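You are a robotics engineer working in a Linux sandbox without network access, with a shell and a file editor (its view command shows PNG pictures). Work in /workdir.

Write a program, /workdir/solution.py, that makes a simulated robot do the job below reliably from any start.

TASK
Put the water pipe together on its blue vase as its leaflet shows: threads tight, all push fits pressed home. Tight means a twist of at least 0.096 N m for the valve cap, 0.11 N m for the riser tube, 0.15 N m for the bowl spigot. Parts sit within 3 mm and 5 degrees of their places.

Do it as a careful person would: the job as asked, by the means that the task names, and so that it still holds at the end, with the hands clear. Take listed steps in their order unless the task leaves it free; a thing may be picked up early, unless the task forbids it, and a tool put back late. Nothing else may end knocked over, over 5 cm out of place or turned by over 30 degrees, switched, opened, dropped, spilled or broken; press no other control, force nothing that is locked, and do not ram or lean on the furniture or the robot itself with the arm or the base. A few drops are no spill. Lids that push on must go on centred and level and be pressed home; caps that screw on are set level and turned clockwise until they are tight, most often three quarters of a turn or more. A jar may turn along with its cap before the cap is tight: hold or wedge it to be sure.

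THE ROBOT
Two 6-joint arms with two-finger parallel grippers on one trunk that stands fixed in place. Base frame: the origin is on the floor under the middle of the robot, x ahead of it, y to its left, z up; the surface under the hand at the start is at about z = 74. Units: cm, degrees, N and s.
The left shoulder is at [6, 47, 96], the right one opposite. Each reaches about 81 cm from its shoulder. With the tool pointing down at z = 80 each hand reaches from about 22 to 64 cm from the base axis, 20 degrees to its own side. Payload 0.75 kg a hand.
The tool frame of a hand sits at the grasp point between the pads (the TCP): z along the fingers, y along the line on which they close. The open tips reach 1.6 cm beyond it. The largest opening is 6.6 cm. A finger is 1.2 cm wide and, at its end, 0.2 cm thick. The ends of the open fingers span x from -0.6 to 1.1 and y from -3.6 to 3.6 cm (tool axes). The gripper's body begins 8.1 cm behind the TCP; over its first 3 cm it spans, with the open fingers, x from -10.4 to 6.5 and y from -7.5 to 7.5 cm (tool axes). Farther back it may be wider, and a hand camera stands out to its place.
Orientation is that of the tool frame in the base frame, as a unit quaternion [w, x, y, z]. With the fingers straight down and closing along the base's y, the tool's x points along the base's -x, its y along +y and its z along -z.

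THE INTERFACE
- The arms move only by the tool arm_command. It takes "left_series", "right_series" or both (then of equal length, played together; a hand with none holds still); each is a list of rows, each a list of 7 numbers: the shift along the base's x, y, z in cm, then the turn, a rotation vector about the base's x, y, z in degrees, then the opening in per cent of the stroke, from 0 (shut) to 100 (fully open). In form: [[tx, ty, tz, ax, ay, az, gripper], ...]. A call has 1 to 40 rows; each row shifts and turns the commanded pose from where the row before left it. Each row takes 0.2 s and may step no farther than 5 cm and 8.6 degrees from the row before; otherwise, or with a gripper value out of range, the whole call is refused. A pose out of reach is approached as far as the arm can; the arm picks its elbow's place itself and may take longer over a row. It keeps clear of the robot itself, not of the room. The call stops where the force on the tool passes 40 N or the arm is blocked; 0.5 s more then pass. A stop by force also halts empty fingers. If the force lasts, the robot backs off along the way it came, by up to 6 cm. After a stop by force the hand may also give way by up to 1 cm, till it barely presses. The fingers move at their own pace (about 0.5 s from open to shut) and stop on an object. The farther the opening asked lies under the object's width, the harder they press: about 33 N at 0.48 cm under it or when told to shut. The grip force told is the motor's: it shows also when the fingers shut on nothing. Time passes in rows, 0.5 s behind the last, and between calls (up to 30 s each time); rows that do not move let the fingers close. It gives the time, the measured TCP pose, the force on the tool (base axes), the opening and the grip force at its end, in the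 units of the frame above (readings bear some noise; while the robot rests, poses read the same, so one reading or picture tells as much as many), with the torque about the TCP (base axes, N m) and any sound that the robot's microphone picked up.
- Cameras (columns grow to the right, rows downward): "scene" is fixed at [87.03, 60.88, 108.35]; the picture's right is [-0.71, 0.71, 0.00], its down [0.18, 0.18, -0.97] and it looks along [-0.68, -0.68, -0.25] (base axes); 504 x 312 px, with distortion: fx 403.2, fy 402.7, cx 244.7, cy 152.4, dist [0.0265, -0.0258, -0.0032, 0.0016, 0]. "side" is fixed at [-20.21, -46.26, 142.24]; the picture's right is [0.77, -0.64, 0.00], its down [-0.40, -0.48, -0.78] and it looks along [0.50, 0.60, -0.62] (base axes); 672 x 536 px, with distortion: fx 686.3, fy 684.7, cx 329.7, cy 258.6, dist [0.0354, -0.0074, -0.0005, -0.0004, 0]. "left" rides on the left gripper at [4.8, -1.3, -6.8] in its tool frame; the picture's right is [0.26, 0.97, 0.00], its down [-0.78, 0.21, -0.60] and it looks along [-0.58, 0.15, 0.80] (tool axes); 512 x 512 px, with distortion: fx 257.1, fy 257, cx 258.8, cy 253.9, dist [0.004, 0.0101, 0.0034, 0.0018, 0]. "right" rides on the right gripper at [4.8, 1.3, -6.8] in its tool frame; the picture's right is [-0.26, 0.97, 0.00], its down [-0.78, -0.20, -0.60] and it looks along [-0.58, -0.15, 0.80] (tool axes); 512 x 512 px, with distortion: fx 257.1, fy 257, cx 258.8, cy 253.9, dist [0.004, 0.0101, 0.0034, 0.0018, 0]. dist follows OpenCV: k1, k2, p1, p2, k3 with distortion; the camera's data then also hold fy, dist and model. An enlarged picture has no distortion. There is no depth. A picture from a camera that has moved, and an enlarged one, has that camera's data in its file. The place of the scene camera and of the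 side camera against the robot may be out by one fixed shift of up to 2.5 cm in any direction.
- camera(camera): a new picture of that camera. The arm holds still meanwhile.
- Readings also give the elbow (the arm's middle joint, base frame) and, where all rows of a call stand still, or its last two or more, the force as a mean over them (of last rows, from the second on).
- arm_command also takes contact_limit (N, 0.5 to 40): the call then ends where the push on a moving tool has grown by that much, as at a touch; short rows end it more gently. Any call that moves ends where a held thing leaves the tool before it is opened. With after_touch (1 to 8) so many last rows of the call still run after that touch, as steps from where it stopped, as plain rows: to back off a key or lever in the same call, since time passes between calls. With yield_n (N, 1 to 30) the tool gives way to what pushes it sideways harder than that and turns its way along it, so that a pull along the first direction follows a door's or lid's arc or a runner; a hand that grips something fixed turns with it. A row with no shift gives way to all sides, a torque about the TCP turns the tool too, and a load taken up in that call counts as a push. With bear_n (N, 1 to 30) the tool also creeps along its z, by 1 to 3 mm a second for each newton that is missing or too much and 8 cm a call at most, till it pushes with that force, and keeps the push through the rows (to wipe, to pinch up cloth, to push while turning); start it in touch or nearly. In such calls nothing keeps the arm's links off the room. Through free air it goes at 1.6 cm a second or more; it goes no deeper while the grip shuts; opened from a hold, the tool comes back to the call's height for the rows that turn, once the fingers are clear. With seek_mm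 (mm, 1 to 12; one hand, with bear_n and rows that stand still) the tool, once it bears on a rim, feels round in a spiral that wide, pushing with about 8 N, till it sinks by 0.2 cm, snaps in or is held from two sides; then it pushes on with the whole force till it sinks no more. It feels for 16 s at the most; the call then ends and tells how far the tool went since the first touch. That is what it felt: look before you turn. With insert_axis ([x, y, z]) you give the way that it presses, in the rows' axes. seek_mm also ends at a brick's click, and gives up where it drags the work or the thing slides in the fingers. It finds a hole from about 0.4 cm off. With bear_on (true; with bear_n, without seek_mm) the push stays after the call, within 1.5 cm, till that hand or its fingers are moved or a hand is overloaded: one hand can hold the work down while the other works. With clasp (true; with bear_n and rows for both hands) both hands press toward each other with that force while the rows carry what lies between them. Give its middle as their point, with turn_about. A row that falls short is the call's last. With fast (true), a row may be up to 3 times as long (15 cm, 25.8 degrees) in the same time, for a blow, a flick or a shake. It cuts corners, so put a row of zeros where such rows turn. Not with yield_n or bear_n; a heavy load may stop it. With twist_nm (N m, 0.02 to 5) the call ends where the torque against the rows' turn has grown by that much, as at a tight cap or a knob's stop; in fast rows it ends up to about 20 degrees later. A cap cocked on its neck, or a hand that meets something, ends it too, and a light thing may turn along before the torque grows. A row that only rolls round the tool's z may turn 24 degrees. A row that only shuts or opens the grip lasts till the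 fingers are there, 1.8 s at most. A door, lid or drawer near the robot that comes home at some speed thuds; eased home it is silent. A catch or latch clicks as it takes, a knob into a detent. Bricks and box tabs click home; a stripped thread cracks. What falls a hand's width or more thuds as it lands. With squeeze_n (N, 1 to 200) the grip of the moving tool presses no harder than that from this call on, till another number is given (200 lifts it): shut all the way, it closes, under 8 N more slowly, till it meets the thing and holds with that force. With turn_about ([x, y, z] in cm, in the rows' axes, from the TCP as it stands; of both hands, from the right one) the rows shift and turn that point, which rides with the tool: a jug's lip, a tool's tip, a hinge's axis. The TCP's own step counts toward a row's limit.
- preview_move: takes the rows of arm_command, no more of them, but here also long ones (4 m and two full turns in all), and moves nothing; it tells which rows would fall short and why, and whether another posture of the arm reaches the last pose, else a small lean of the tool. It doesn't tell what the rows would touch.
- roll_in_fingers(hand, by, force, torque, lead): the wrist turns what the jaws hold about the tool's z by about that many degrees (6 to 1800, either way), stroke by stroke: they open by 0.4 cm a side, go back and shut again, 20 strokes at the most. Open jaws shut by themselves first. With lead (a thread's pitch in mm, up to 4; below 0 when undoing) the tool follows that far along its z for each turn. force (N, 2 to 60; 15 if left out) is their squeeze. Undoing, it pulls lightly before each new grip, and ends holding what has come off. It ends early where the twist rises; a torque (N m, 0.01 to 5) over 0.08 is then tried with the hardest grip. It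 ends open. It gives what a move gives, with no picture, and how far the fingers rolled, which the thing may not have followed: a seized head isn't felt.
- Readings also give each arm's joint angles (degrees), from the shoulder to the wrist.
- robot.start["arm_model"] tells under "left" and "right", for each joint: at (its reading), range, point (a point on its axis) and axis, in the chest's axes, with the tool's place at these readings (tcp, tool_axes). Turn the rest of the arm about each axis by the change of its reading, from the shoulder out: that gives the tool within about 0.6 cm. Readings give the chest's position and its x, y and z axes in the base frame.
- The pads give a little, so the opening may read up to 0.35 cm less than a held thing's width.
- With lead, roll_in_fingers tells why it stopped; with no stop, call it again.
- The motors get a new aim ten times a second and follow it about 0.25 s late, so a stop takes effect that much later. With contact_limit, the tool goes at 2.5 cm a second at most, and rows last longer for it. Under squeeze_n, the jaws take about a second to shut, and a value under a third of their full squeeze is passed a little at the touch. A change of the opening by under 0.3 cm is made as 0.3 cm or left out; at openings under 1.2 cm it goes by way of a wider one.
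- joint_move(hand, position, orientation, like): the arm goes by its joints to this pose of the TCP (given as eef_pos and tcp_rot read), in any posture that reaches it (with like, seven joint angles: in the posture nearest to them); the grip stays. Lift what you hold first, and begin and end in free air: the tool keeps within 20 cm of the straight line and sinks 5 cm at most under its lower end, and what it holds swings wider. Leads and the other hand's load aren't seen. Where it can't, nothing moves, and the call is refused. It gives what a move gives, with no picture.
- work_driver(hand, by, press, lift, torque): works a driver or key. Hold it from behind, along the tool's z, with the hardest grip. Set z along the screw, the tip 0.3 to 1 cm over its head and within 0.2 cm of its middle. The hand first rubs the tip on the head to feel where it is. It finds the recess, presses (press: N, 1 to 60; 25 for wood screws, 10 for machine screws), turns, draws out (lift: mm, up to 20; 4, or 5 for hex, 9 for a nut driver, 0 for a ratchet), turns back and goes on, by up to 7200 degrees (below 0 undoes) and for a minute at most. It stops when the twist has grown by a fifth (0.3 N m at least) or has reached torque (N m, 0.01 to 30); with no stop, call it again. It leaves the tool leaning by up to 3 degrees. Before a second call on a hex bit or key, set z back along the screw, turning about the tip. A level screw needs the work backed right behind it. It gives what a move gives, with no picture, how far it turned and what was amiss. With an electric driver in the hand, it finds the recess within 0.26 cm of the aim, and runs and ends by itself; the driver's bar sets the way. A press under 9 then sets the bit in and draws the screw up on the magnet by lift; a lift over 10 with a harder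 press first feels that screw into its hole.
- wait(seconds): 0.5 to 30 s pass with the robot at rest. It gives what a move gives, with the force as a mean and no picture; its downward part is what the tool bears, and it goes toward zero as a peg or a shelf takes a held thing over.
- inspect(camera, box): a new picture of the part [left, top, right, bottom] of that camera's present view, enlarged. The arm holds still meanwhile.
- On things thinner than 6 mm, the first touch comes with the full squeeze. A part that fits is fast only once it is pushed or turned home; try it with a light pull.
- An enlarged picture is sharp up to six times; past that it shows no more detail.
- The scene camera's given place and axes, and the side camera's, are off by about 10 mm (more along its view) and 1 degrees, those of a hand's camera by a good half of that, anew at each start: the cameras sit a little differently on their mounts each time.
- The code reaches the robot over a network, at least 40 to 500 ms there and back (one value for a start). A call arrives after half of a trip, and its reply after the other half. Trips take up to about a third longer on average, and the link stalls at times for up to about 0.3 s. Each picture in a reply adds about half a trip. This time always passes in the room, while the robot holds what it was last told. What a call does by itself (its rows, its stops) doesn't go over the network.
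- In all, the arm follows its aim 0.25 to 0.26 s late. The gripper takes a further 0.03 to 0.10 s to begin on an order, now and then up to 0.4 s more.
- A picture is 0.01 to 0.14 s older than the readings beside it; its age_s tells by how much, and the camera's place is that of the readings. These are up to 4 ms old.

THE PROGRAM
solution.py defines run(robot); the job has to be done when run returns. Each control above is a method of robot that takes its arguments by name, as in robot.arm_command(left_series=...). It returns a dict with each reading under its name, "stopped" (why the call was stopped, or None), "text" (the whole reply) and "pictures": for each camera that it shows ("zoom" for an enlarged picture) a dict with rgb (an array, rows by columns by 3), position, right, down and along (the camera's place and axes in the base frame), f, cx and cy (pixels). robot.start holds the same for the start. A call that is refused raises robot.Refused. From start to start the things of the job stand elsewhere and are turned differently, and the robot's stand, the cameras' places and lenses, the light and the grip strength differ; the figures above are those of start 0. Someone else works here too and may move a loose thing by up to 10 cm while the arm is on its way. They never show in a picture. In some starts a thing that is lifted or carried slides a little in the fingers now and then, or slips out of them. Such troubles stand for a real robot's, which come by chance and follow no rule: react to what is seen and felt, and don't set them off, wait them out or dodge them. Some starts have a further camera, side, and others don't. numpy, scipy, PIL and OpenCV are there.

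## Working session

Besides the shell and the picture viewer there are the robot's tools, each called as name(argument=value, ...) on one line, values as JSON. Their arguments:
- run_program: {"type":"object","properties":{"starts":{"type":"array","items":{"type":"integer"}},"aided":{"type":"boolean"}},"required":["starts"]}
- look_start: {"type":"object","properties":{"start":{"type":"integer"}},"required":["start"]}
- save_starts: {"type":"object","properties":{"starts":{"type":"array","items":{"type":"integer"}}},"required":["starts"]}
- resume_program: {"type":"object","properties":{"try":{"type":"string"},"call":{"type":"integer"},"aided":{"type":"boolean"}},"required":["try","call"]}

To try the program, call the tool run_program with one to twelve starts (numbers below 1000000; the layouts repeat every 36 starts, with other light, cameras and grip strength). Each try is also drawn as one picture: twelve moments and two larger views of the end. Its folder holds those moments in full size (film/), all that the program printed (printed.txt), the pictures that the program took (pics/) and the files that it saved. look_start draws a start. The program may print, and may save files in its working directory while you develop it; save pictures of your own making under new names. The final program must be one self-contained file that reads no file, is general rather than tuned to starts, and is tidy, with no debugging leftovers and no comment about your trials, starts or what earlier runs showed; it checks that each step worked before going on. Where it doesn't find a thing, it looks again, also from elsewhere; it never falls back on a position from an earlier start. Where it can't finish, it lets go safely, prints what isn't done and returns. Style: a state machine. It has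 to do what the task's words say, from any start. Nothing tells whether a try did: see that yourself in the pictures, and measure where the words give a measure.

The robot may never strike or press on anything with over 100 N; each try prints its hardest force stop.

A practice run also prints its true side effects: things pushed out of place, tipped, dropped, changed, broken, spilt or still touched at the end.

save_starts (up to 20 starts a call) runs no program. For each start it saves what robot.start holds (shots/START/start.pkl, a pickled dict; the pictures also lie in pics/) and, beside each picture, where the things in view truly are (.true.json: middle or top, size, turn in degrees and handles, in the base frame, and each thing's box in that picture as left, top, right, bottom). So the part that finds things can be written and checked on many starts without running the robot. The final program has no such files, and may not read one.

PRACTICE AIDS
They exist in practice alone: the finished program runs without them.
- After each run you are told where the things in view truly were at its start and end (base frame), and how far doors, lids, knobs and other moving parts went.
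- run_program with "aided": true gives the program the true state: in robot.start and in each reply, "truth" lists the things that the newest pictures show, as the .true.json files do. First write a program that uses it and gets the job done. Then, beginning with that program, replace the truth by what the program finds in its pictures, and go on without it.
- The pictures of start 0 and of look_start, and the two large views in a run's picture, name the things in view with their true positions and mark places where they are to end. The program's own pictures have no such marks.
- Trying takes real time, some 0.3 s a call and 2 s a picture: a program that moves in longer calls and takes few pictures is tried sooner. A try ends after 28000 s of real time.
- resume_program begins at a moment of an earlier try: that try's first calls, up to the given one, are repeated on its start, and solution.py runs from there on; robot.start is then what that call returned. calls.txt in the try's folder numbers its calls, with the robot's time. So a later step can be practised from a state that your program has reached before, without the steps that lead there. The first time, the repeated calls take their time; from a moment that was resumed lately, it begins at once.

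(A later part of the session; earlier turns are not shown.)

```bash
cd /workdir/dev; sed -n 330,600p src/k_job.py
```

```text
        thing.base.jostle(0.4)
        if not self.expect_pipe(arm) or thing is not self.newest:
            self.make_sure(arm, thing, insist=False)
        return clear

    def expect_pipe(self, arm):
        """Makes sure that the pipe has not plainly moved; tells whether the newest part was seen on it."""
        pipe, part = self.look_at_pipe(arm, astray=self.newest.base.name != "vase")
        if pipe is False:
            self.things["vase"].trust = SURE
            raise Trouble("the pipe was not seen where it should be")
        return part

    def press(self):
        """Pushes a part home with the fingertips, harder and harder; above the hub only until it snaps."""
        step = self.target
        top, opening = step.press
        self.pressed.append(step)
        tilts, dislike = (range(-72, 73, 12), 0.25) if step is HUB else (range(-24, 25, 4), 0.5)
        cost, arm, way = min(((costs.min() + dislike * abs(tilt), arm, ways[costs.argmin()]) for tilt in tilts
                              for arm, ways, costs in self.over(step, top, opening, tilt=tilt)), key=first)
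        if cost == np.inf and step not in self.todo:
            return self.confirm
        if cost == np.inf:
            raise Trouble(f"neither hand can get at the {step.name} from above")

        def tool(height):
            return (self.seat(step) @ way.shifted(height * EZ)).shifted(aside)

        arm.opening = max(opening, 3.5)
        clear = self.come_over(step, arm, [way], top)
        arm.opening, aside = opening, self.righting() * (step is HEAD)
        for back in (clear - self.height(step), 0.0):
            arm.reach(backed(tool(self.height(step) + 0.5), back), 0.1 if back else 0.13)
        arm.glide(tool(self.height(step)), 0.4, free=False)
        snaps = self.world.sounds["snap"]
        for force in (10, 18, 25, 31, 36, 41, 45):
            if arm.lean(tool(arm.tool.pose.p[2] - tool(0).p[2]), force) or arm.force[2] > 31:
                break
            if step in STEPS[2:] and self.world.sounds["snap"] > snaps and self.unsnapped() <= 0:
                break
        arm.lean(arm.tool.pose, 0)
        arm.glide(backed(tool(0.8), clear + 2.5))
        self.worker = arm
        return self.confirm

    def righting(self):
        """How far beside the pipe's axis to press on the floor of the head, so that its higher side goes down."""
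        lean = (self.things["head"].pose.axis - self.seat(HEAD).axis) * [1, 1, 0]
        return lean * (4.5 - 0.8 / max(norm(lean), 0.05))

    def unsnapped(self):
        """How many of the push fits so far were not heard to snap home, or were heard to pop out again."""
        fits = sum(step.snaps for step in STEPS if step not in self.todo[1:])
        return fits - self.world.sounds["snap"] + self.world.sounds["pop"]

    def hub_bare(self):
        """Whether the hub is in and can be got at from above."""
        return HUB not in self.todo and not self.things["riser"].parent

    def swivel(self):
        """Turns the pipe by its hub until the hose port is handy to hold."""
        vase, z, count, arcs = self.things["vase"], 9.6, round(self.skew() / 15), []
        for arm, ways, costs in self.over(HUB, z, Arm.STROKE, *self.pipe()):
            for i, j in itertools.product(range(len(ways)), repeat=2):
                if abs(ways[i].R[1, 1]) > 0.99 and i != j:
                    run = np.linspace(i, j, abs(j - i) + 1).round().astype(int)
                    arcs.append((costs[run].max() + 3 * abs(j - i - count), arm, [ways[k] for k in run]))
        cost, arm, arc = min(arcs, key=first)
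        self.tries += 1
        if cost == np.inf:
            raise Trouble("neither hand has room to turn the pipe")
        arm.spread()
        clear = self.come_over(HUB, arm, arc, z)
        arm.reach(self.seat(HUB) @ arc[0], 0.15)
        arm.set_fingers(0)
        before = arm.tool.pose
        arm.move([arm.tool.solve(pose.R, pose.p, arm.tool.q)[0] for pose in (self.seat(HUB) @ way for way in arc)], 1.0, False)
        vase.local = vase.local.turned(rot(EZ * rotvec(arm.tool.pose.R @ before.R.T)), vase.local.p)
        vase.jostle()
        arm.resync()
        arm.set_fingers(Arm.STROKE)
        arm.glide(arm.tool.pose.shifted((clear + 2.5) * EZ))
        self.expect_pipe(arm)
        return self.choose

    def steady(self):
        """Has one hand hold the hub, which would else turn along with a thread."""
        step, hub = self.todo[0], self.things["hub"]
        cost, self.arc, hold = self.turning(step)
        if cost == np.inf:
            raise Trouble(f"the hands have no room to turn the {step.name} and to hold the hub")
        self.grasp(hold.arm, hub, hold.grip, hub.pose)
        hold.arm.steadies, self.worker = True, hold.arm.other
        return self.screw

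    def screw(self):
        """Turns a part stroke by stroke, until two strokes in a row have ended at more than its torque."""
        step, arm, arc = self.todo[0], self.worker, self.arc
        thing, vase, (z, width), start = self.things[step.name], self.things["vase"], step.pinch, self.seat(step)

        def tool(turn, height):
            return spun_like(self.seat(step), start) @ Pose(rot(-EZ * turn)) @ arc[0].shifted(max(height, 0) * EZ)

        def twist(turn, height, push=0.0):
            pose = tool(turn, height)
            arm.move([arm.tool.solve(pose.R, pose.p, arm.tool.q)[0]], 1.0, False, push)
            return arm.torque[2]

        def stroke(height, stiff):
            turn, twists = 0, [0.0]
            while turn < 15 * len(arc) - 15 and stiff < 9 and arm.width > width - 0.45:
                turn += 5 if stiff else 15 - turn % 15
                twists.append(twist(turn, height, 4.0) - idle)
                stiff = stiff + 1 if twists[-1] > 0.07 else 0
                if min(twists[-2:]) > step.torque + 0.05:
                    return min(twists[-2:])
            return 0.0

        arm.opening, ends = width + AMPLE, [0.0]
        clear = self.come_over(step, arm, arc, z)
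        idle = np.mean([twist(turn, clear + 2.5) for turn in range(8, 40, 7)])
        for _ in range(100 // (len(arc) - 1) + 4):
            arm.opening = width + SCANT
            arm.reach(tool(0, self.height(step)), 0.12)
            arm.set_fingers(0)
            if abs(arm.width - width + 0.15) > 0.4:
                raise Trouble(f"the fingers closed to {arm.width} cm at the {step.name}")
            ends.append(stroke(self.height(step), int(ends[-1] > 0)))
            arm.set_fingers(width + SCANT)
            arm.resync()
            thing.loosen(variances([0.03, 0.03, 0.1], 1.0 + angle(thing.local.axis, EZ)))
            vase.loosen_about(thing.middle, variances([0.2, 0.2, 0.01], [0.05, 0.05, 4.0]))
            self.expect_pipe(arm)
            if min(ends[-2:]) > 0:
                print(f"The {step.name} took a twist of {max(ends[-2:]):.2f} N m.")
                arm.glide(arm.tool.pose.shifted((clear + 2) * EZ))
                self.let_go(arm.other)
                return self.confirm
            if norm(rotvec(self.seat(step).R @ start.R.T)) > 8 + len(arc):
                raise Trouble(f"the pipe turned along with the {step.name}")
            twist(0, self.height(step) + 0.15)
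        raise Trouble(f"the {step.name} did not come tight")

    def in_place(self, step, arm):
        """Whether a camera shows a part sitting on its seat; of the ball only the colour can be seen."""
        thing = self.things[step.name]
        if step.name == "ball":
            shot = Shot(self.world, arm, arm.box_round(thing.middle, 2.0))
            return shot.tint(shot.match(thing, thing.shape), thing.name) > 0.3
        thing.loosen(variances([0.05, 0.05, 0.3], 2.0))
        seen = all(map(any, zip(self.look_at_pipe(arm), self.look_at_pipe(arm, thing.middle - EZ, thing.shape.radius + 3))))
        return seen and self.entered(step) and self.height(step) < 0.22 and angle(thing.local.axis, EZ) < 4.5

    def witnesses(self, step):
        """The arms whose cameras may show a part, first as they stand and then from other sides."""
        arm, sights = self.worker.other, []
        yield self.worker if step.name == "ball" else arm
        self.worker.claims = []
        for camera in (arm, arm, self.worker):
            sights.append(self.watch(camera, self.newest, self.things[step.onto], shunned=sights))
            yield camera

    def suspect(self, step):
        """The part to press next, if any. A push beside the pipe's axis can lever the white seal out, with a pop."""
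        heard, self.pops = self.pops, self.world.sounds["pop"]
        levered = self.pops > heard and self.unsnapped() > 0 or any(each in OFF_AXIS for each in self.pressed[-1:])
        if levered and step is not STEPS[0] and len(self.pressed) < 12:
            return HUB
        for each, presses in ((step, 1 + step.snaps), (OFF_AXIS[-1], 1)):
            if self.unsnapped() > 0 and each.press and each not in self.todo[1:] and self.pressed.count(each) < presses:
                return each
        return None

    def confirm(self):
        step = self.todo[0]
        self.target = self.suspect(step)
        if self.target:
            return self.press
        self.things["vase"].jostle(0.4)
        self.world.settle(self.things["vase"])
        if not any(self.in_place(step, arm) for arm in self.witnesses(step)):
            self.newest.trust = SURE
            raise Trouble(f"the {step.name} was not seen to sit in its place")
        if step is HEAD and angle(self.newest.local.axis, EZ) > 1.0 and self.pressed.count(HEAD) < 4:
            return self.fasten
        if self.unsnapped() > 0:
            print(f"The {step.name} sits in its place, but one of the push fits was not heard to snap home.")
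        self.world.sounds["snap"] += self.unsnapped()
        self.attach(step, 0.0, 0.015, 0.25)
        self.todo.pop(0)
        self.tries, self.states, self.pressed, self.worker.failures, self.worker.other.failures = 0, 0, [], [], []
        return self.choose

    # ------------------------------------------------------------ getting out of trouble, and ending

    def recover(self):
        """Frees empty fingers and backs each hand out to where it began its close work."""
        if self.floor > TABLE:
            return self.survey
        for arm in sorted(self.arms, key=lambda arm: arm.steadies):
            arm.resync()
            claims, arm.claims = arm.claims, []
            if arm.steadies:
                self.let_go(arm)
            elif claims:
                arm.failures.append(arm.tool.at(claims[-1]))
                if not arm.held:
                    arm.set_fingers(arm.width + 0.8)
                here, outside = arm.tool.pose, arm.tool.at(claims[0]).p
                out = unit(outside - arm.failures[-1].p)
                arm.glide(here.shifted(out * (out @ (outside - here.p))), free=False)
        if self.newest.base.name == "vase":
            self.things["vase"].trust = SURE
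            if not self.entered(self.todo[0]):
                self.newest.trust = SURE
        return self.choose

    def give_up(self):
        """Backs the hands out and puts down what they hold."""
        with contextlib.suppress(*self.mishaps):
            self.recover()
        for arm in self.arms * 3:
            with contextlib.suppress(*self.mishaps):
                self.errand = arm.held and self.dumping(arm)
                if self.errand:
                    low = self.carrying(self.errand.goal)
                    self.approach(arm, low.shifted(5 * EZ), low)
                    arm.glide(low, 0.5, free=False)
                    self.let_go(arm)
        return self.finish

    def finish(self):
        for arm in self.arms:
            with contextlib.suppress(*self.mishaps):
                self.park(arm)
        print("Not done: " + ", ".join(step.name for step in self.todo) if self.todo else "The water pipe is put together.")


def run(robot):
    Job(robot).run()
```

```bash
cd /workdir/dev; cat src/i_look.py; sed -n 1,110p src/c_parts.py
```

```text
# ---------------------------------------------------------------- getting about and looking round

COLOURED = ("blue", "clay", "green", "orange", "wood", "brass", "red")
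GREY = ("white", "black", "steel")
WORK_MIDDLE = np.array([40.0, 0.0, TABLE])
BOXES = ([128, 0, 384, 256], [0, 0, 256, 256], [256, 0, 512, 256])
POINTERS = ("hub", "black seal", "valve cap")


def verdict(checks):
    """True if any of these checks saw its thing, else False if any missed it in plain view, else None."""
    return max((bool(check) for check in checks if check is not None), default=None)


class Crew:
    """The two arms, which keep out of each other's way and lend each other their eyes."""

    def __init__(self, robot):
        self.world = World(robot)
        self.arms, self.things, self.chart = self.world.arms, self.world.things, self.world.chart
        self.floor, self.todo, self.reserved = TABLE + 15, list(STEPS), []

    @property
    def newest(self):
        """The part that is being fitted; those fitted before it move only with the vase."""
        return self.things[self.todo[0].name] if self.todo else None

    def seat(self, step):
        """The pose in which a part is home; once the hub is in, it is turned as the hub is."""
        pose, hub = self.things[step.onto].pose @ step.seat, self.things["hub"]
        return spun_like(pose, hub.pose) if hub.base.name == "vase" else pose

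    def space(self, arm, *unless, headroom=0.0):
        return Space(self.world, arm, max(self.floor, TABLE + headroom), self.reserved, unless)

    def travel(self, arm, goal):
        """Takes an arm to a posture round all that is known to be in the way."""
        for attempt, margin in enumerate((2.0, 1.95, 1.8, 1.2, 0.7)):
            route = self.space(arm).route(goal, margin)
            if route is not None:
                arm.move(route, 3.0 if arm.held else 4.0)
                if abs(arm.tool.q - goal).max() < 6:
                    return
            elif attempt == 0 and goal is not PARK and not arm.other.busy:
                self.park(arm.other)
        raise Trouble(f"the {arm.hand} arm found no clear way")

    def park(self, arm):
        arm.claims = arm.other.claims = []
        self.travel(arm, PARK)

    def approach(self, arm, pose, *later):
        """Takes the tool to a pose, with the other arm clear of that and of the poses that are to follow."""
        near = arm.tool.solve(later[-1].R, later[-1].p)[0]
        postures = np.array([arm.tool.solve(each.R, each.p, near)[0] for each in (pose, *later)])
        space, arm.other.claims = self.space(arm), []
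        arm.failures.append(later[-1])
        if space.gaps(postures[:1], hand_balls(round(arm.opening, 1)))[0] < -0.5:
            raise Trouble(f"the {arm.hand} arm has no room where it should go")
        if not arm.other.busy and space.apart(postures, space.balls()).min() < 2.5:
            self.park(arm.other)
        self.travel(arm, postures[0])
        arm.failures.pop()
        arm.claims = list(postures)

    def go_see(self, arm, *view):
        """Takes an arm to the best viewpoint, if there is one, high enough to clear parts that may have strayed."""
        q = self.space(arm, headroom=4.0).viewpoint(*view)
        if q is not None:
            self.travel(arm, q)
        return q is not None

    def calibrate(self, arm):
        """Learns where the hand's camera sits, from pictures of the fingers at two openings."""
        for opening in (3.0, Arm.STROKE):
            arm.set_fingers(opening)
            shot = Shot(self.world, arm, [120, 120, 400, 400])
            fit = shot.match(arm.tool, fingers(round(arm.width, 2))[0])
            if fit.score > 0.3:
                shot.absorb(arm.tool, fit)

    def hope(self, wanted, near):
        """Rates the chart's squares as places of missing things: near a point, or among the other parts."""
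        leads = [thing.middle for thing in self.world.known() if thing.name not in FIXTURES and thing.trust > SURE]
        middle = np.mean([*leads, WORK_MIDDLE], 0) if near is None else near
        hope = np.exp(-norm((self.chart.spots - middle)[..., :2] / ([28, 40] if near is None else 14), axis=-1) ** (
            2 if near is None else 1))
        hope *= np.clip(self.chart.away(self.chart.clutter()) / 8, 0.05, 1)
        if self.things["leaflet"].known:
            behind = self.things["leaflet"].pose.inv @ self.chart.spots
            hope *= (behind[..., 0] < -8) | (abs(behind[..., 1]) > 21)
        for thing in map(self.things.get, wanted):
            if 0 < thing.trust <= SURE:
                hope += 6 * (norm((self.chart.spots - thing.middle)[..., :2], axis=-1) < 6)
        return hope

    def search(self, wanted, views, near=None):
        """Looks over the table, from one place after another, until the wanted things are found."""
        self.chart.searched[:] = 0
        sights = [EZ]
        for count in range(views):
            if all(self.things[name].trust > SURE for name in wanted):
                break
            promise = ndimage.gaussian_filter(self.hope(wanted, near) * 0.4 ** self.chart.searched, 7, mode="constant")
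            spot = self.chart.spots[np.unravel_index(promise.argmax(), promise.shape)]
            self.chart.searched += norm(self.chart.spots - spot, axis=-1) < 9
            arm = min(self.arms, key=lambda arm: norm(spot - arm.model.shoulder))
            ring = spot + np.array([4 * level(azimuth) + EZ for azimuth in range(0, 360, 45)])
            if norm((arm.other.tool.pose.p - spot)[:2]) < 32:
                self.park(arm.other)
            arm.spread()
            arm.other.claims = []
            if self.go_see(arm, ring, (30, 34, 40), (50, 62, 74, 86), lambda sight, distance: (
                    -3 * sight[:, 2] - distance / 10 - (sight @ np.transpose(sights)).max(1) ** 9)):
                sights.append(unit(spot - arm.tool.camera.pose.p))
                self.sweep(arm, len(wanted) == 1 or count > 7)

    def sweep(self, arm, fallen):
        self.world.relax()
        shots = [Shot(self.world, arm, box) for box in BOXES]
        for shot in shots:
            self.world.review(shot)
            self.world.scan(shot, COLOURED, fallen)
        if self.floor > TABLE:
            self.world.seek_leaflet(arm)
        for shot in shots:
            self.world.scan(shot, GREY, fallen)
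        for shot in shots:
            self.chart.add(shot)

    def pipe(self):
        """The vase and the parts that are fast on it, those that show most clearly first."""
        parts = [thing for thing in self.world.known() if thing.base.name == "vase" and thing is not self.newest]
        return sorted(parts, key=lambda part: (PAINT[part.name] == "steel", -part.shape.radius))

    def look(self, arm, thing, margin=1.0):
        """Checks a thing in a close picture."""
        return self.world.check(Shot.of(self.world, arm, thing, margin), thing, thing if thing is self.newest else thing.base)

    def look_at_pipe(self, arm, point=None, radius=None, astray=True):
        """Checks the pipe and then the newest part, which may be astray, in one picture; gives both verdicts."""
        vase = self.things["vase"]
        if point is None:
            top = self.seat(self.todo[0]) @ self.newest.pivot
            point, radius = (vase.middle + top) / 2, max(norm(vase.middle - top) / 2 + 3, 8)
        shot = Shot(self.world, arm, arm.box_round(point, radius))
        fits = {part.name: self.world.check(shot, part, None if part.name in ("hose spigot", "riser", "dish") else vase, 0.45)
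                for part in self.pipe() if part.name == self.todo[0].onto or part.name != "ball" and shot.shows(part.middle)}
        seen = verdict(fits.values()) if verdict(map(fits.get, POINTERS)) is not False else False
        return seen, self.world.check(shot, self.newest, self.newest if astray else None)

    def make_sure(self, arm, thing, insist=True):
        """Checks that a thing is where it is believed to be, if need be through the other hand's camera."""
        seen = self.look(arm, thing)
        if insist and seen and seen.score < 0.6 and not thing.parent:
            self.world.reconsider(arm, thing, seen)
        if not seen and (insist or seen is False):
            if not arm.other.busy:
                self.watch(arm.other, thing, arm.tool)
            if not self.look(arm.other, thing):
                lost = thing if thing is self.newest else thing.base
                lost.trust = SURE if lost.parent or lost.name == "vase" else 0.0
                raise Trouble(f"the {thing.name} was not seen where it should be")

    def find_again(self, thing):
        """Looks for a thing near its place in a hand or on the pipe, and then over the table."""
        placed = thing.parent or thing.name == "vase"
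        if not ((placed or thing.middle[2] > TABLE + 7) and self.find_near(thing)):
            thing.trust *= not placed
            self.search([thing.name], 10, thing.middle if thing.sightings else None)
            if not thing.known or thing.name == "vase" and not self.find_near(thing):
                thing.trust, thing.sightings = min(thing.trust, SURE), thing.sightings * bool(placed)
                raise Trouble(f"the {thing.name} was not found")
        thing.trust = max(thing.trust, SURE + 0.01)
        self.world.settle(self.things["vase"])
        for arm in self.arms:
            if arm.held and arm.held.parent is not arm.tool:
                arm.held = None

    def find_near(self, thing):
        """Looks from one side after another, ever more widely, round the place where a thing is believed to be."""
        arm = min((arm for arm in self.arms if not arm.held), key=lambda arm: norm(thing.middle - arm.model.shoulder))
        pointers, sights = [part for part in self.pipe() if part.name in POINTERS and part.base is thing], []
        for share in (1, 3, 7) if thing.name == "vase" else (1, 2, 3):
            thing.jostle(0.7 if thing is arm.other.held else share)
            sights.append(self.watch(arm, thing, arm.tool, thing.middle + 8 * bool(pointers) * EZ, sights))
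            if thing is arm.other.held:
                pairs = itertools.product(*((range(0, 360, 12), [0]) if thing.shape.round else [range(-84, 85, 12)] * 2))
                found = self.find_turn(arm, thing, [thing], PINCH, [rot(EY * a) @ rot(thing.local.axis * b) for a, b in pairs])
            else:
                fit = self.look(arm, thing, 1 + share)
                found = fit and fit.score > 0.45 and fit.weakest() > 0.15 and (not pointers or self.find_turn(
                    arm, thing, pointers, thing.middle + 9 * EZ, [rot(EZ * turn) for turn in range(0, 360, 10)]))
            if found:
                return True
        return False

    def find_turn(self, arm, thing, parts, point, rotations):
        """Tries these rotations of a thing, about a point of what bears it, against a picture of its parts."""
        start, middle = thing.local, thing.pose @ thing.local.inv @ point
        shot = Shot(self.world, arm, arm.box_round(middle, 1.3 * thing.shape.radius + 1))
        inward, blockers = shot.camera.pose.inv, shot.blockers(*(part.shape for part in parts), SHAPES["hose spigot"])

        def agreement(R, closely=False):
            thing.local = start.turned(R, point)
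            return sum(shot.match(part, part.shape).score if closely else
                       search(shot.view, part.shape, inward @ part.pose, 0.7, blockers)[0][0] for part in parts)

        thing.jostle(0.7)
        likely = [np.eye(3)] + sorted(rotations, key=agreement, reverse=True)[:5]
        agreement(max(likely, key=functools.partial(agreement, closely=True)))
        found = any([self.world.check(shot, part, least=0.47) for part in parts])
        if not found:
            thing.local = start
        return found

    def face_leaflet(self):
        """Looks at the leaflet from far enough off to see both of its ends."""
        leaflet = self.things["leaflet"]
        spot = leaflet.middle if leaflet.known else WORK_MIDDLE + [30, 0, 12]
        arm = min(self.arms, key=lambda arm: norm(spot - arm.model.shoulder))
        self.park(arm.other)
        if self.go_see(arm, spot[None] - 2 * EX, (42, 48, 54), (15, 25, 35), lambda sight, distance: (
                5 * sight[:, 0] + distance / 10)):
            leaflet.trust /= 2
            self.world.seek_leaflet(arm)

    def watch(self, arm, thing, reference, point=None, shunned=()):
        """Takes an arm to where its camera tells most about how a thing lies against another; gives its line of sight."""
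        point, radius = thing.middle if point is None else point, min(thing.shape.radius, 2.0)
        doubt = self.world.doubt_between(thing, reference, point)[:3, :3] + 0.02 ** 2 * np.eye(3)

        def worth(sight, distance):
            along = sight[:, :, None] * sight[:, None]
            gain = (along / 0.012 ** 2 + (np.eye(3) - along) / 0.0015 ** 2) / distance[:, None, None] ** 2
            left = np.trace(np.linalg.inv(np.linalg.inv(doubt) + gain), axis1=1, axis2=2)
            return -np.log(left) - distance / 12 - sum(4 * np.exp(6 * (sight @ old - 1)) for old in shunned)

        ring = point + np.array([radius * level(azimuth) + z * EZ for azimuth in range(0, 360, 45) for z in (-0.7, 0.7)])
        arm.spread()
        arm.claims = []
        views = ((26, 32), (30, 45)) if thing.name == "vase" else ((15, 19, 24, 31), (12, 24, 38))
        self.go_see(arm, ring, *views, worth)
        return unit(point - arm.tool.camera.pose.p)


# ---------------------------------------------------------------- the kit (cm; z runs up each part as it is fitted)

S = SOFT
PORT = 4.11
TIP = 1.6
PINCH = np.array([0.3, 0.0, 1.2])
TABLE = 74.0
SHAPES = {
    "vase": Shape(Lathe([(0, 0), (5.05, 0), (5.89, 0.85, S), (6.02, 2.7, S), (5.35, 5.0, S), (3.74, 6.98, S),
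                         (2.635, 8.61), (2.635, 10.5), (2.195, 10.5), (2.15, 10.2, S), (2.15, 8.0, S), (0, 8.0)],
                        marks=[(6.02, 1.98), (6.05, 2.62)])),
    "white seal": Shape(Lathe([(1.7, 0), (2.05, 0), (2.125, 0.2, S), (2.125, 1.6), (2.65, 1.6), (2.65, 2.5),
                               (1.8, 2.5), (1.7, 2.2, S)])),
    "hub": Shape(Lathe([(0, 0), (0.5, 0), (0.598, 0.2, S), (0.598, 6.68), (1.5, 6.68), (1.69, 7.08, S), (1.69, 8.5),
                        (2.44, 8.5), (2.595, 8.66), (2.595, 10.6), (0.39, 10.6), (0.39, 11.35, S), (0.3, 11.45),
                        (0, 11.45)]),
                 block((-5.37, 5.37), (-1.2, 1.2), (9.02, 10.59), 0.12),
                 Lathe([(0, 10.6), (0.89, 10.6), (0.89, 11.92), (0.7, 11.92), (0.7, 10.7, S), (0, 10.7)], (-PORT, 0)),
                 Lathe([(0, 10.6), (1.15, 10.6), (1.15, 12.11), (0.9, 12.11), (0.9, 10.7, S), (0, 10.7)], (PORT, 0))),
    "ball": Shape(Lathe([(0.6 * math.sin(a), 0.6 - 0.6 * math.cos(a), S) for a in np.linspace(0, math.pi, 13)])),
    "black seal": Shape(Lathe([(0.5, 0), (0.75, 0), (0.812, 0.2, S), (0.812, 1.0), (1.148, 1.0), (1.148, 1.8),
                               (0.612, 1.8), (0.5, 1.5, S)])),
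    "valve cap": Shape(Lathe([(0, 1.3), (0.86, 1.3, S), (0.86, 0.15, S), (0.96, 0), (1.29, 0), (1.29, 1.8),
                              (1.095, 2.0), (0, 2.0)])),
    "hose spigot": Shape(Lathe([(0, 0), (0.39, 0), (0.49, 0.23, S), (0.49, 1.3), (0.8, 1.3), (0.94, 1.44), (0.94, 2.36),
                                (0.8, 2.5), (0.66, 2.5), (0.66, 3.81, S), (0.48, 4.1), (0, 4.1)],
                               marks=[(0.685, z) for z in (2.89, 3.09, 3.39, 3.59)])),
    "riser": Shape(Lathe([(0, 0.9), (0.4, 0.9, S), (0.4, 0.2, S), (0.5, 0), (1.396, 0), (1.396, 1.5), (0.496, 1.5),
                          (0.496, 7.39, S), (0.39, 7.51), (0.39, 8.25, S), (0.28, 8.4), (0, 8.4)])),
    "collar": Shape(Lathe([(0.53, 0), (1.783, 0), (1.783, 0.31, S), (1.095, 2.6), (0.53, 2.6)])),
    "bead": Shape(Lathe([(0.54, 0.2, S), (0.63, 0), (1.08, 0), (1.76, 0.7, S), (1.91, 1.5, S), (1.76, 2.3, S),
                         (1.08, 3.0), (0.63, 3.0), (0.54, 2.8, S)])),
    "dish": Shape(Lathe([(0.54, 0), (4.98, 0), (5.99, 1.59), (5.72, 1.59), (4.79, 0.26), (0.54, 0.26)])),
    "bowl spigot": Shape(Lathe([(0, 0.9), (0.4, 0.9, S), (0.4, 0.2, S), (0.5, 0), (1.348, 0), (1.348, 1.3), (0.79, 1.3),
                                (0.79, 2.6, S), (0.694, 2.8), (0, 2.8)], marks=[(0.393, 2.81)])),
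    "orange seal": Shape(Lathe([(0.815, 0), (1.597, 0), (1.597, 0.79), (1.177, 0.79), (1.177, 1.68, S), (1.08, 2.0),
                                (0.815, 2.0)])),
    "head": Shape(Lathe([(0, 0), (1.787, 0), (1.787, 1.77, S), (1.688, 2.4), (2.687, 3.8), (2.687, 5.2), (2.228, 5.2),
                         (2.228, 3.7), (0, 3.7)])),
    "lid": Shape(Lathe([(0, 0), (2.05, 0), (2.05, 0.65), (2.8, 0.65), (2.8, 0.95), (1.73, 1.58, S), (0.4, 1.62),
                        (0.4, 2.09), (0.57, 2.09), (0.885, 2.39), (0.885, 2.98), (0.6, 3.29), (0, 3.29)])),
    "rack": Shape(block((-2.48, 2.48), (-8.5, 8.5), (0, 0.7)), block((2.48, 5.65), (-2.4, 2.4), (0, 0.7)),
                  block((5.65, 10.47), (-2.41, 2.41), (0, 8.75)), peg(1.76, (8.65, 8.75), (8.06, 0)),
                  peg(0.7, (0.7, 2.2)), peg(0.3, (0.7, 1.88), (0, 6.27)), peg(0.3, (0.7, 1.88), (0, -6.27))),
    "block": Shape(block((-2.0, 2.0), (-2.0, 2.0), (0, 2.0)), peg(0.55, (1.9, 2.0))),
    "leaflet": Shape(Hull([(x, y, z) for x, z in ((-7.7, 0), (-7.2, 0), (7.6, 26.5), (8.1, 26.5)) for y in (-21, 21)])),
}

FIXTURES = ("rack", "block", "leaflet")
WEIGHTS = {"vase": 5.0, "hub": 2.0, "dish": 1.0, "head": 0.8}
BALANCE = {"hub": 9.2 * EZ}

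# Ranges of hue, saturation and brightness against the table, and the things that show them.
PAINTS = {
    "blue": ((190, 225), (0.25, 1.0), (0.2, 3.0), ["vase"]),
    "wood": ((24, 34), (0.3, 0.75), (0.3, 3.0), ["rack", "block"]),
    "clay": ((10, 19), (0.45, 0.85), (0.25, 3.0), ["head"]),
    "green": ((120, 165), (0.2, 1.0), (0.2, 3.0), ["bead"]),
    "orange": ((17, 25), (0.58, 1.0), (0.25, 3.0), ["orange seal"]),
    "red": ((-8, 10), (0.5, 1.0), (0.3, 3.0), ["ball"]),
    "brass": ((33, 55), (0.3, 1.0), (0.25, 3.0), ["collar", "bowl spigot", "valve cap"]),
    "white": ((-60, 300), (0.0, 0.22), (0.45, 4.0), ["white seal"]),
    "paper": ((-60, 300), (0.0, 0.25), (1.1, 9.0), []),
    "steel": ((-60, 300), (0.0, 0.14), (0.0, 4.0), ["dish", "hub", "lid", "riser", "hose spigot"]),
    "black": ((-60, 300), (0.0, 0.25), (0.0, 0.5), ["black seal"]),
}
PAINT = {name: paint for paint, (*_, names) in PAINTS.items() for name in names}


def painted(colour, paint):
    low, high = np.array(PAINTS[paint][:3]).T
    return ((colour >= low) & (colour <= high)).all(-1)


@functools.lru_cache(None)
def rests(name):
    """The ways in which a thing can rest on the table, as poses with its middle above the origin."""
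    shape = SHAPES[name]
    points = shape.surface(0.1 if shape.radius < 5 else 0.25)[0]
    leans = [np.eye(3)]
    if name == "hub":
        leans += [rot(EY * 90) @ rot(EZ * spin) for spin in (90, 73, 107)] + [rot(EY * 180)]
        leans += [rot(EY * 138) @ rot(EZ * 90)]
    elif name not in FIXTURES + ("ball", "vase"):
        corners = np.vstack([shape.solids[0].profile, shape.solids[0].profile * [-1, 1]])
        hull, weight = ConvexHull(corners), np.array([0, points[:, 2].mean()])
        for (a, b), (nr, nz, _) in zip(corners[hull.simplices], hull.equations):
            if nr > -1e-6 and nz > -0.99 and norm(b - a) > 0.6 and -0.3 < unit(b - a) @ (weight - a) < norm(b - a) + 0.3:
                leans.append(swing([nr, 0, nz], -EZ))
    return [Pose(R, [*-(R @ shape.middle)[:2], TABLE - (points @ R[2]).min()]) for R in leans]


@functools.lru_cache(40)
def fingers(width):
    """The fingers at this opening, in the tool's frame: their wedge-shaped ends, and their roots."""
    tip = [(x, y, TIP) for x in (-0.16, 0.82) for y in (0, 0.155)]
    waist = [(-1.85, 0.46, -3.07), (-1.95, 2.22, -3.07), (1.74, 0.51, -3.07), (1.74, 2.24, -3.07)]
    root = [(x, y, z) for x, z in [(-1.9, -2.9), (1.75, -2.9), (2.4, -3.9), (2.7, -4.7), (-2.7, -5.3), (2.1, -7.3),
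                                   (-2.1, -7.3)] for y in (0.25 - 0.07 * z, 2.5 if z < -3 else 2.2)]
    return [Shape(*(Hull([(x, side * (width / 2 + y), z) for x, y, z in corners], crease=179) for side in (1, -1)))
            for corners in (tip + waist, root)]


RAIL = block((-2.4, 2.4), (-7.5, 7.5), (-9.7, -7.3))
HAND = Shape(RAIL, block((-3.2, 2.6), (-3, 3), (-22, -9.7)), block((-10.4, -3.2), (-2.2, 2.2), (-14.2, -10)),
             block((2.4, 6.5), (-2.3, 2.3), (-8.8, -6.3)))
```

```bash
cd /workdir/dev; cat src/j_errands.py; sed -n 1,160p src/f_arm.py
```

```text
# ---------------------------------------------------------------- choosing places and errands

HOVER = 0.3


def footprint(thing):
    return norm((thing.pose @ thing.shape.corners - thing.middle)[:, :2], axis=1).max()


def lift(thing):
    """How far a part has to rise before it is free; a raised one may stand in or round something."""
    raised = thing.middle[2] > TABLE + 5 and thing.name != "vase"
    return max([4.5] + [step.mouth + 2 for step in STEPS if raised and step.name == thing.name])


def lifted(arm, thing):
    """The tool's pose once it has lifted a thing; the vase is too heavy to be lifted straight up at arm's length."""
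    inward = (arm.model.shoulder - arm.tool.pose.p) * [1, 1, 0]
    nearer = max(norm(inward) - 64, 0) * (thing.name == "vase")
    return arm.tool.pose.shifted((lift(thing) + min(nearer, 1.5)) * EZ + nearer * unit(inward))


def put_downs(name, grip):
    """The poses in which a part can be put down with a grip, those that leave it upright and the hand above it first."""
    def slant(pose):
        return (pose @ grip.pose).axis[2] - 0.6 * pose.axis[2]

    return sorted((min((resting(name, rest @ Pose(rot(EZ * spin))) for spin in range(0, 360, 5)), key=slant)
                   for rest in rests(name)), key=slant)


class Planner(Crew):
    """Chooses the pipe's site, places to put parts down, and the hands and grips that take them there."""

    def __init__(self, robot):
        super().__init__(robot)
        self.site, self.bumps = None, []

    def loose(self):
        return [thing for thing in self.world.known() if not thing.parent and thing.name not in FIXTURES + ("vase",)]

    def distances(self, things):
        """For each square of the chart, the level distance to the nearest of these things."""
        points = np.vstack([cloud(thing.name, thing.pose) for thing in things] + [np.zeros((1, 3))])
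        return cKDTree(np.unique(points[:, :2].round(1), axis=0)).query(self.chart.spots[..., :2])[0]

    def free_table(self):
        """For each square, how far the table round it is known to be free of all but the kit's own parts."""
        fixtures = self.distances([thing for thing in self.world.known() if thing.name in FIXTURES])
        bumps = [norm((self.chart.spots - bump)[..., :2], axis=-1) for bump in self.bumps]
        return np.min([fixtures, self.chart.away(self.chart.clutter()) + 1, self.chart.inside + 3, *bumps], 0)

    def spans(self, spots):
        """The level distances of spots from the nearer shoulder and from the farther one."""
        return np.sort([norm((spots - arm.model.shoulder)[..., :2], axis=-1) for arm in self.arms], 0)

    def awkwardness(self, spots):
        """How badly the pipe would stand at these spots for one arm to work from above while the other watches."""
        near, far = self.spans(spots)
        cramped = np.maximum(38 - near, 0) + 0.8 * np.maximum(35 - spots[..., 0], 0)
        return 3 * np.maximum(near - 49.5, 0) + 0.4 * np.maximum(far - 68, 0) + cramped

    def best_site(self):
        vase = self.things["vase"]
        cost = self.awkwardness(self.chart.spots) + 0.05 * norm(self.chart.spots - vase.pose.p, axis=-1)
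        cost += 10 * np.maximum(7.5 - self.free_table(), 0)
        for name, room in (("rack", 9), ("leaflet", 10)):
            cost += np.maximum(room - self.distances([self.things[name]] * self.things[name].known), 0)
        for thing in self.loose():
            distance = self.distances([thing])
            cost += (2.5 + 3 * (thing.name in ("hub", "dish"))) * (distance < 7.0) + 0.7 * (distance < 9)
        return self.chart.spots[np.unravel_index(cost.argmin(), cost.shape)]

    @contextlib.contextmanager
    def foreseeing(self, thing):
        """Has the room count as taken that the pipe will fill and overhang by the time that a part is due."""
        stages = [stage for stage, step in enumerate(STEPS) if step.name == thing.name]
        columns = [peg(6.0, (0, 11 + 1.4 * stage)) if stage > 1 else SHAPES["vase"] for stage in stages]
        self.reserved = [self.site + column.surface(0.7)[0] for column in columns]
        yield
        self.reserved = []

    def sited(self):
        vase = self.things["vase"].pose
        return norm(self.site - vase.p) < 2 and angle(vase.axis, EZ) < 3

    def bumped(self):
        """Whether a thing has met something unseen on being put down at the site."""
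        return any(norm((bump - self.site)[:2]) < 2 for bump in self.bumps)

    def on_site(self, thing):
        return not self.sited() and self.chart.read(self.distances([thing]), self.site[None])[0] < 6.9

    def hemmed(self, thing):
        """Whether a part will be hard to get at once the pipe stands on its site."""
        if norm(thing.middle - self.site) > 25 + thing.shape.radius or thing.name == "ball":
            return False
        now = min(map(price, self.picks(thing, *self.loose())), default=np.inf)
        with self.foreseeing(thing):
            return min(map(price, self.picks(thing, self.things["vase"], *self.loose())), default=np.inf) > now + 6

    def holder(self, thing):
        return next((arm for arm in self.arms if arm.held is thing), None)

    def picks(self, thing, *unless):
        """The ways to take a part from where it is, or else the way in which it is held."""
        arm = self.holder(thing)
        if arm:
            return [Way(0.0, arm, Grip(thing.local.inv, arm.width, 1.1), thing.pose)]
        spaces, found = [self.space(arm, thing, *unless) for arm in self.arms], []
        for play, every in ((AMPLE, 15), (SCANT, 4)):
            if sum(way.cost < 10 for way in found) < 3:
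                found += [way for space in spaces for way in space.ways(
                    grips(thing.name, play), alike(thing.name, thing.pose, every), lift(thing), BALANCE.get(thing.name))]
        return found

    def errand_to(self, thing, picks, goals, rise):
        """The best errand that brings a part to one of some poses, from which it can rise so far, or None."""
        spaces = {arm: self.space(arm, thing) for arm in self.arms}
        errands, place = [], (goals, rise, BALANCE.get(thing.name))
        for arm in self.arms:
            own = {pick.grip: pick for pick in picks if pick.arm is arm}
            errands += [Errand(thing, own[put.grip], put) for put in spaces[arm].ways(own, *place)]
        best = min(errands, key=price, default=None)
        if not picks or thing.name == "vase" or best and best.cost < min(map(price, picks)) + 9:
            return best
        puts = [put for arm in {pick.arm.other for pick in picks} for put in spaces[arm].ways(grips(thing.name, AMPLE), *place)]
        pairs = sorted(((pick.cost + put.cost, pick, put) for pick in picks for put in puts if pick.arm is not put.arm), key=first)
        relays = (meeting(thing, spaces, pick, put) for cost, pick, put in pairs[:400] if not best or cost + 5 < best.cost)
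        return min([*errands, *itertools.islice(filter(None, relays), 3)], key=price, default=None)

    def fitting(self, step):
        thing = self.things[step.name]
        with self.foreseeing(thing):
            picks = self.picks(thing)
        return self.errand_to(thing, picks or self.picks(thing), [self.seat(step) @ spin for spin in SPINS], step.mouth + 2)

    def free_places(self, thing, shunned):
        """Spots with room for a part, away from the site and from some other spots, the handiest first."""
        shunned += (self.site,) * (thing.name != "vase")
        others = self.distances([other for other in self.loose() + [self.things["vase"]] if other is not thing])
        room = np.min([others, self.free_table(), *(norm(self.chart.spots - spot, axis=-1) - 8.5 for spot in shunned)], 0)
        near, far = self.spans(self.chart.spots)
        cost = 12 / np.clip(room - footprint(thing), 0.01, 4.0) + (np.maximum(near - 50, 0) / 4) ** 2
        cost += norm(self.chart.spots - thing.middle, axis=-1) / 15 + np.clip(far - 62, 0, 15) * (thing is self.newest)
        while cost.min() < 40:
            spot = self.chart.spots[np.unravel_index(cost.argmin(), cost.shape)]
            cost[norm(self.chart.spots - spot, axis=-1) < 4] = np.inf
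            yield spot

    def clearing(self, thing, *shunned):
        """The errand that takes a part to a free place, or None."""
        picks = self.picks(thing)
        choice = put_downs(thing.name, min(picks, key=first).grip) if picks else []
        for rest in choice[:2 if thing.name in LONG or thing.parent else 1]:
            for spot in itertools.islice(self.free_places(thing, shunned), 8):
                moved = rest.shifted((spot - rest @ thing.pivot) * [1, 1, 0] + HOVER * EZ)
                with self.foreseeing(thing):
                    errand = self.errand_to(thing, picks, [moved.turned(spin.R, spot) for spin in SPINS], 4.0)
                if errand:
                    return errand
        return None

    def dumping(self, arm):
        """The last way to get rid of a held thing: to lower it onto a free place as it hangs; or None."""
        thing, pick = arm.held, self.picks(arm.held)[0]
        attitudes = [Pose(tool_axes(0, tilt)) @ thing.local for tilt in (0, -20, 20, -40, 40)]
        for rest in sorted(attitudes, key=lambda rest: angle(rest.axis, resting(thing.name, rest).axis)):
            for spot, gap in itertools.product(itertools.islice(self.free_places(thing, ()), 12), (HOVER, 1.0, 2.0)):
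                moved = rest.shifted([*(spot - rest @ thing.pivot)[:2], TABLE + gap - cloud(thing.name, rest)[:, 2].min()])
                for put in self.space(arm, thing).ways([pick.grip], [moved.turned(spin.R, spot) for spin in SPINS], 4.0):
                    return Errand(thing, pick, put)
        return None

    def easing(self, thing):
        """The errand that brings a part to a handier place, or else takes away a neighbour that hems it in."""
        errand, count = self.clearing(thing, thing.middle), len(self.picks(thing))
        near = sorted(self.loose(), key=lambda other: norm(other.middle - thing.middle) - other.shape.radius)
        for other in [other for other in near if other.name not in (thing.name, "ball")][:3]:
            if not errand and len(self.picks(thing, other)) > 2 * count:
                errand = self.clearing(other, thing.middle, other.middle)
        return errand

    def tugging(self, thing):
        """The errand that drags a part over the table, nearer to an arm and away from the rack, or None."""
        body, others = cloud(thing.name, thing.pose)[::3], self.space(self.arms[0], thing).tree
        shade = np.maximum(12 - self.distances([self.things["rack"], self.things["vase"]]), 0)
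        shade += 2 * np.maximum(self.spans(self.chart.spots)[0] - 62, 0) + 3 * np.maximum(1 - self.free_table(), 0)
        drags, errands = [], []
        for azimuth, length in itertools.product(range(0, 360, 15), (5, 9, 13)):
            shift = length * level(azimuth)
            gaps = np.array([others.query(body + share * shift)[0].min() for share in np.linspace(0, 1, length + 1)])
            if gaps[1:].min() > min(gaps[0] - 0.1, 0.5):
                drags.append((self.chart.read(shade, body + shift).mean() + 2 / (gaps[2:].min() + 0.3) + length / 5, shift))
        for arm in self.arms * bool(drags):
            space = self.space(arm, thing)
            for nip in sorted(self.space(arm).nips(thing), key=first)[:20]:
                tools = [(nip.pose @ nip.grip.pose).shifted(share * shift + HOVER * EZ) for _, shift in drags for share in (0.3, 0.6, 1)]
                costs = space.rate(tools, 2.0, 1.0).reshape(-1, 3).max(1) / 2 + list(map(first, drags))
                if nip.grip.closing:
                    costs[[abs(unit(shift) @ tools[0].R[:, 1]) < 0.9 for _, shift in drags]] = np.inf
                errands.append(Errand(thing, nip, Way(costs.min(), arm, nip.grip, nip.pose.shifted(drags[costs.argmin()][1]))))
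        return min((errand for errand in errands if errand.cost < np.inf), key=price, default=None)

    def over(self, step, z, opening, *unless, tilt=0):
        """For each arm, the tool's poses over a seat, in clockwise order, and what each of them costs."""
        ways = [spin @ on_tiptoe(tool_axes(0, tilt), z) for spin in SPINS]
        for arm in self.arms:
            tools = [self.seat(step) @ way for way in ways]
            rolls = [arm.model.side * arm.tool.solve(tool.R, tool.p)[0][5] for tool in tools]
            order = [i for i in np.argsort(rolls) if abs(rolls[i]) < 168]
            space = self.space(arm, self.things[step.name], *unless)
            yield arm, [ways[i] for i in order], space.rate([tools[i].shifted(0.3 * EZ) for i in order], opening, 0.5)

    def skew(self):
        """How far the pipe has to turn clockwise for the farther arm to hold it by its hose port, clear of the trunk."""
        hub = self.things["hub"]
        toward = max((arm.model.shoulder - hub.middle for arm in self.arms), key=norm) + 10 * EX
        return wrap(heading(hub.pose.R[:, 0]) - heading(toward))

    def turning(self, step):
        """The best way for one hand to turn a part while the other holds the hub, as (cost, arc, hold)."""
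        hub, (z, width), found = self.things["hub"], step.pinch, [(np.inf, None, None)]
        beside_ports = [grip for grip in grips("hub", AMPLE) + grips("hub", SCANT) if grip.width > 2.35 and grip.pose.axis[0] < -0.7]
        for arm, ways, costs in self.over(step, z, width + SCANT):
            sweep = [Grip(self.seat(step) @ way, width, SCANT) for way in ways]
            for hold in self.space(arm.other, hub).ways(beside_ports, [hub.pose], 0.0) if costs.min() < np.inf else ():
                free = [cost < costs.min() + 4 and hands_gap(hold.grip.at(hub.pose), grip) > 0.25 for cost, grip in zip(costs, sweep)]
                found += [(costs[run].mean() + hold.cost / 2 + 40 / (len(ways[run]) - 1), ways[run], hold)
                          for run, in ndimage.find_objects(ndimage.label(free)[0]) if len(ways[run]) > 2]
        return min(found, key=first)


# ---------------------------------------------------------------- moving an arm

class Trouble(Exception):
    """A step did not work out; the message tells what was seen or felt."""


class Arm:
    """Drives one arm to true postures, allowing for the give (degrees per N m) and the drag in its joints."""

    STROKE = 6.6
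    GIVE = np.array([0.3, 0.155, 0.17, 0.7, 0.35, 1.0])
    DRAG = np.array([0.27, 0.1, 0.08, 0.1, 0.1, 0.28])
    DRAG_UNDER_LOAD = np.array([0.0, 0.08, 0.08, 0.0, 0.0, 0.0])

    def __init__(self, robot, belief, sounds, hand):
        self.robot, self.sounds, self.hand, self.other = robot, sounds, hand, None
        self.model = Kinematics(robot.start, hand)
        motors = self.read(robot.start)
        self.lens = View.of(robot.start["pictures"][hand])
        self.cast = self.lens.prevailing()
        self.tool = Tool(belief, self.model, motors, self.model.forward(motors).inv @ self.lens.pose)
        self.sense, self.opening, self.held, self.steadies = np.zeros(6), self.STROKE, None, False
        self.claims, self.failures = [], []
        self.aim = self.lead(motors)

    @property
    def busy(self):
        return bool(self.held or self.steadies)

    def read(self, reply):
        self.width, self.force = reply[self.hand + "_width"], np.array(reply[self.hand + "_force"])
        self.torque = np.array(reply[self.hand + "_wrist_torque"])
        axes = Rotation.from_quat(np.roll(reply[self.hand + "_tcp_rot"], -1)).as_matrix()
        motors = np.array(reply[self.hand + "_joint angles"])[Kinematics.MOVING]
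        return self.model.refined(motors, 0.03, Pose(axes, reply[self.hand + "_eef_pos"]), (0.02, 0.06))

    def listen(self, reply):
        self.sounds.update(re.findall("snap|pop", str(reply.get("heard"))))
        return reply

    def heed(self, reply):
        for arm in (self, self.other):
            arm.tool.follow(arm.read(reply))
        self.listen(reply)
        for arm in (self, self.other):
            if arm.held and f"({arm.hand} hand): the held thing left" in str(reply["stopped"]):
                thing, arm.held = arm.held, None
                thing.put(thing.pose, variances(0.3, 3.0))
                thing.trust = 0.0
                raise Trouble(f"the {thing.name} slipped out of the {arm.hand} hand")
        return reply

    def picture(self, box=None):
        if box is None:
            view = View.of(self.listen(self.robot.camera(camera=self.hand))["pictures"][self.hand])
        else:
            view = View.of(self.listen(self.robot.inspect(camera=self.hand, box=box))["pictures"]["zoom"])
        view.cast = self.cast
        self.tool.follow(self.model.refined(self.tool.motors, 0.2, view.pose @ self.tool.mount.inv, (0.01, 0.03)))
        return view

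    def box_round(self, point, radius):
        """The square of the camera's picture that shows a ball in the room."""
        uv = self.lens.project(self.tool.camera.pose.inv @ point + radius * np.vstack([np.eye(3), -np.eye(3)]))
        half = int(np.clip(0.55 * np.ptp(uv, axis=0).max(), 43, self.lens.size.min() // 2))
        u, v = np.clip(uv.mean(0), half, self.lens.size - half).astype(int).tolist()
        return [u - half, v - half, u + half, v + half]

    def lag(self, motors, push=0.0):
        """The aim that holds the motors at these angles while the tool pushes down (N), and the drag to either side."""
        borne = (WEIGHTS.get(self.held.name, 0.3) if self.held else 0.0) - push
        load = self.model.weights(motors) - 0.01 * np.degrees(borne * self.model.jacobian(motors)[2])
        return motors - self.GIVE * load, self.DRAG + self.DRAG_UNDER_LOAD * abs(load)

    def lead(self, motors, push=0.0):
        middle, drag = self.lag(motors, push)
        return middle + self.sense * drag

    def resync(self):
        self.aim = self.lead(self.tool.motors)

    def play(self, aims, pace):
        """Takes the aim through these motor angles, at up to pace cm a row."""
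        rows, before = [], self.model.forward(self.aim)
        for aim in aims:
            rates = [self.model.jacobian(q) @ (aim - self.aim) for q in np.linspace(self.aim, aim, 5)]
            count = int(max(max(norm(rate[:3]) / pace, norm(rate[3:]) / min(7.8, 8 * pace)) for rate in rates)) + 1
            shares = np.r_[np.arange(0.5 if pace > 2 else 1, count), count] / count
            for pose in map(self.model.forward, self.aim + shares[:, None] * (aim - self.aim)):
                rows.append([*difference(pose, before, np.zeros(3)).tolist(), 100 * self.opening / self.STROKE])
                before = pose
            self.aim = aim
        for start in range(0, len(rows), 40):
            reply = self.heed(self.robot.arm_command(**{self.hand + "_series": rows[start:start + 40]}))
            leant = re.search(f"the {self.hand} [a-z ]+ leant on something", reply["text"])
            if reply["stopped"] or leant or "can't take that pose" in reply["text"]:
                self.resync()
                return reply["stopped"] or leant and leant[0]
        return None

    def move(self, postures, pace=4.0, free=True, push=0.0):
        """Goes through true postures: in free air, till it has swung out, or else perhaps held up by what it touches."""
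        aims, motors = [], self.tool.motors
        middle, drag = self.lag(motors, push)
        self.sense = np.clip((self.aim - middle) / drag, -1, 1)
        for goal in map(self.tool.motors_for, postures):
            sense, most = self.sense, np.minimum(0.8 + 0.3 * abs(goal - motors), 1)
            self.sense = np.clip(sense + (goal - motors) / 0.1, np.minimum(-most, sense), np.maximum(most, sense))
            if abs(sense - self.sense)[:3].max() > 1:
                aims.append(self.lead(motors, push))
            aims.append(self.lead(goal, push))
            motors = goal
        rest = 1 + int(1 + pace) if free else 1
        stopped = self.play(aims + aims[-1:] * rest, pace)
        if free:
            self.resync()
            if stopped:
                raise Trouble(f"the {self.hand} arm was stopped: {stopped}")
        return stopped

    def glide(self, pose, pace=1.0, free=True):
        """Takes the tool to a pose along a straight line."""
        here = self.tool.pose
        shares = np.linspace(0, 1, int(norm(pose.p - here.p) / 2.5) + 2)[1:]
        solved = [self.tool.solve(step.R, step.p, self.tool.q) for step in (here.toward(pose, s) for s in shares)]
        if min(room for _, room in solved) < -4:
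            raise Trouble(f"a place is beyond the reach of the {self.hand} arm")
        return self.move([q for q, _ in solved], pace, free)

    def reach(self, pose, within, point=PINCH, pace=1.0):
        """Glides to a pose and corrects, until a point of the tool is within so many cm of its place."""
        miss = pose @ point - self.tool.pose @ point
        for attempt in range(6):
            if norm(miss * [1, 1, 0.6]) < within * (1 + attempt / 8):
                break
            askew = norm(rotvec(pose.R @ self.tool.pose.R.T)) > 1.0
            self.glide(pose if askew or norm(miss) > 1.0 else self.tool.pose.shifted(miss), pace)
            before, miss = miss, pose @ point - self.tool.pose @ point
            stuck = attempt and norm(miss) > 0.2 + 1.5 * within and norm(miss - before) < 0.08
            if stuck or miss[2] < -0.4 and self.force[2] > 14:
                raise Trouble(f"the {self.hand} hand met something on its way")

    def lean(self, pose, force):
        """Pushes straight down with about this force (N) on what holds the tool up at a pose."""
        here, below = (self.tool.motors_for(self.tool.solve(pose.R, pose.p - depth * EZ, self.tool.q)[0]) for depth in (0, 1))
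        self.sense = np.clip(3 * (below - here), -1, 1) * min(force / 5, 1)
        return self.play([self.lead(here, force)] * 3, 0.5)

    def set_fingers(self, opening):
        self.opening = float(np.clip(opening, 0.0, self.STROKE))
        self.play([self.aim], 1.0)

    def spread(self):
        """Has empty fingers open during the next move, which clears the camera's view."""
        if not self.held:
            self.opening = self.STROKE
```

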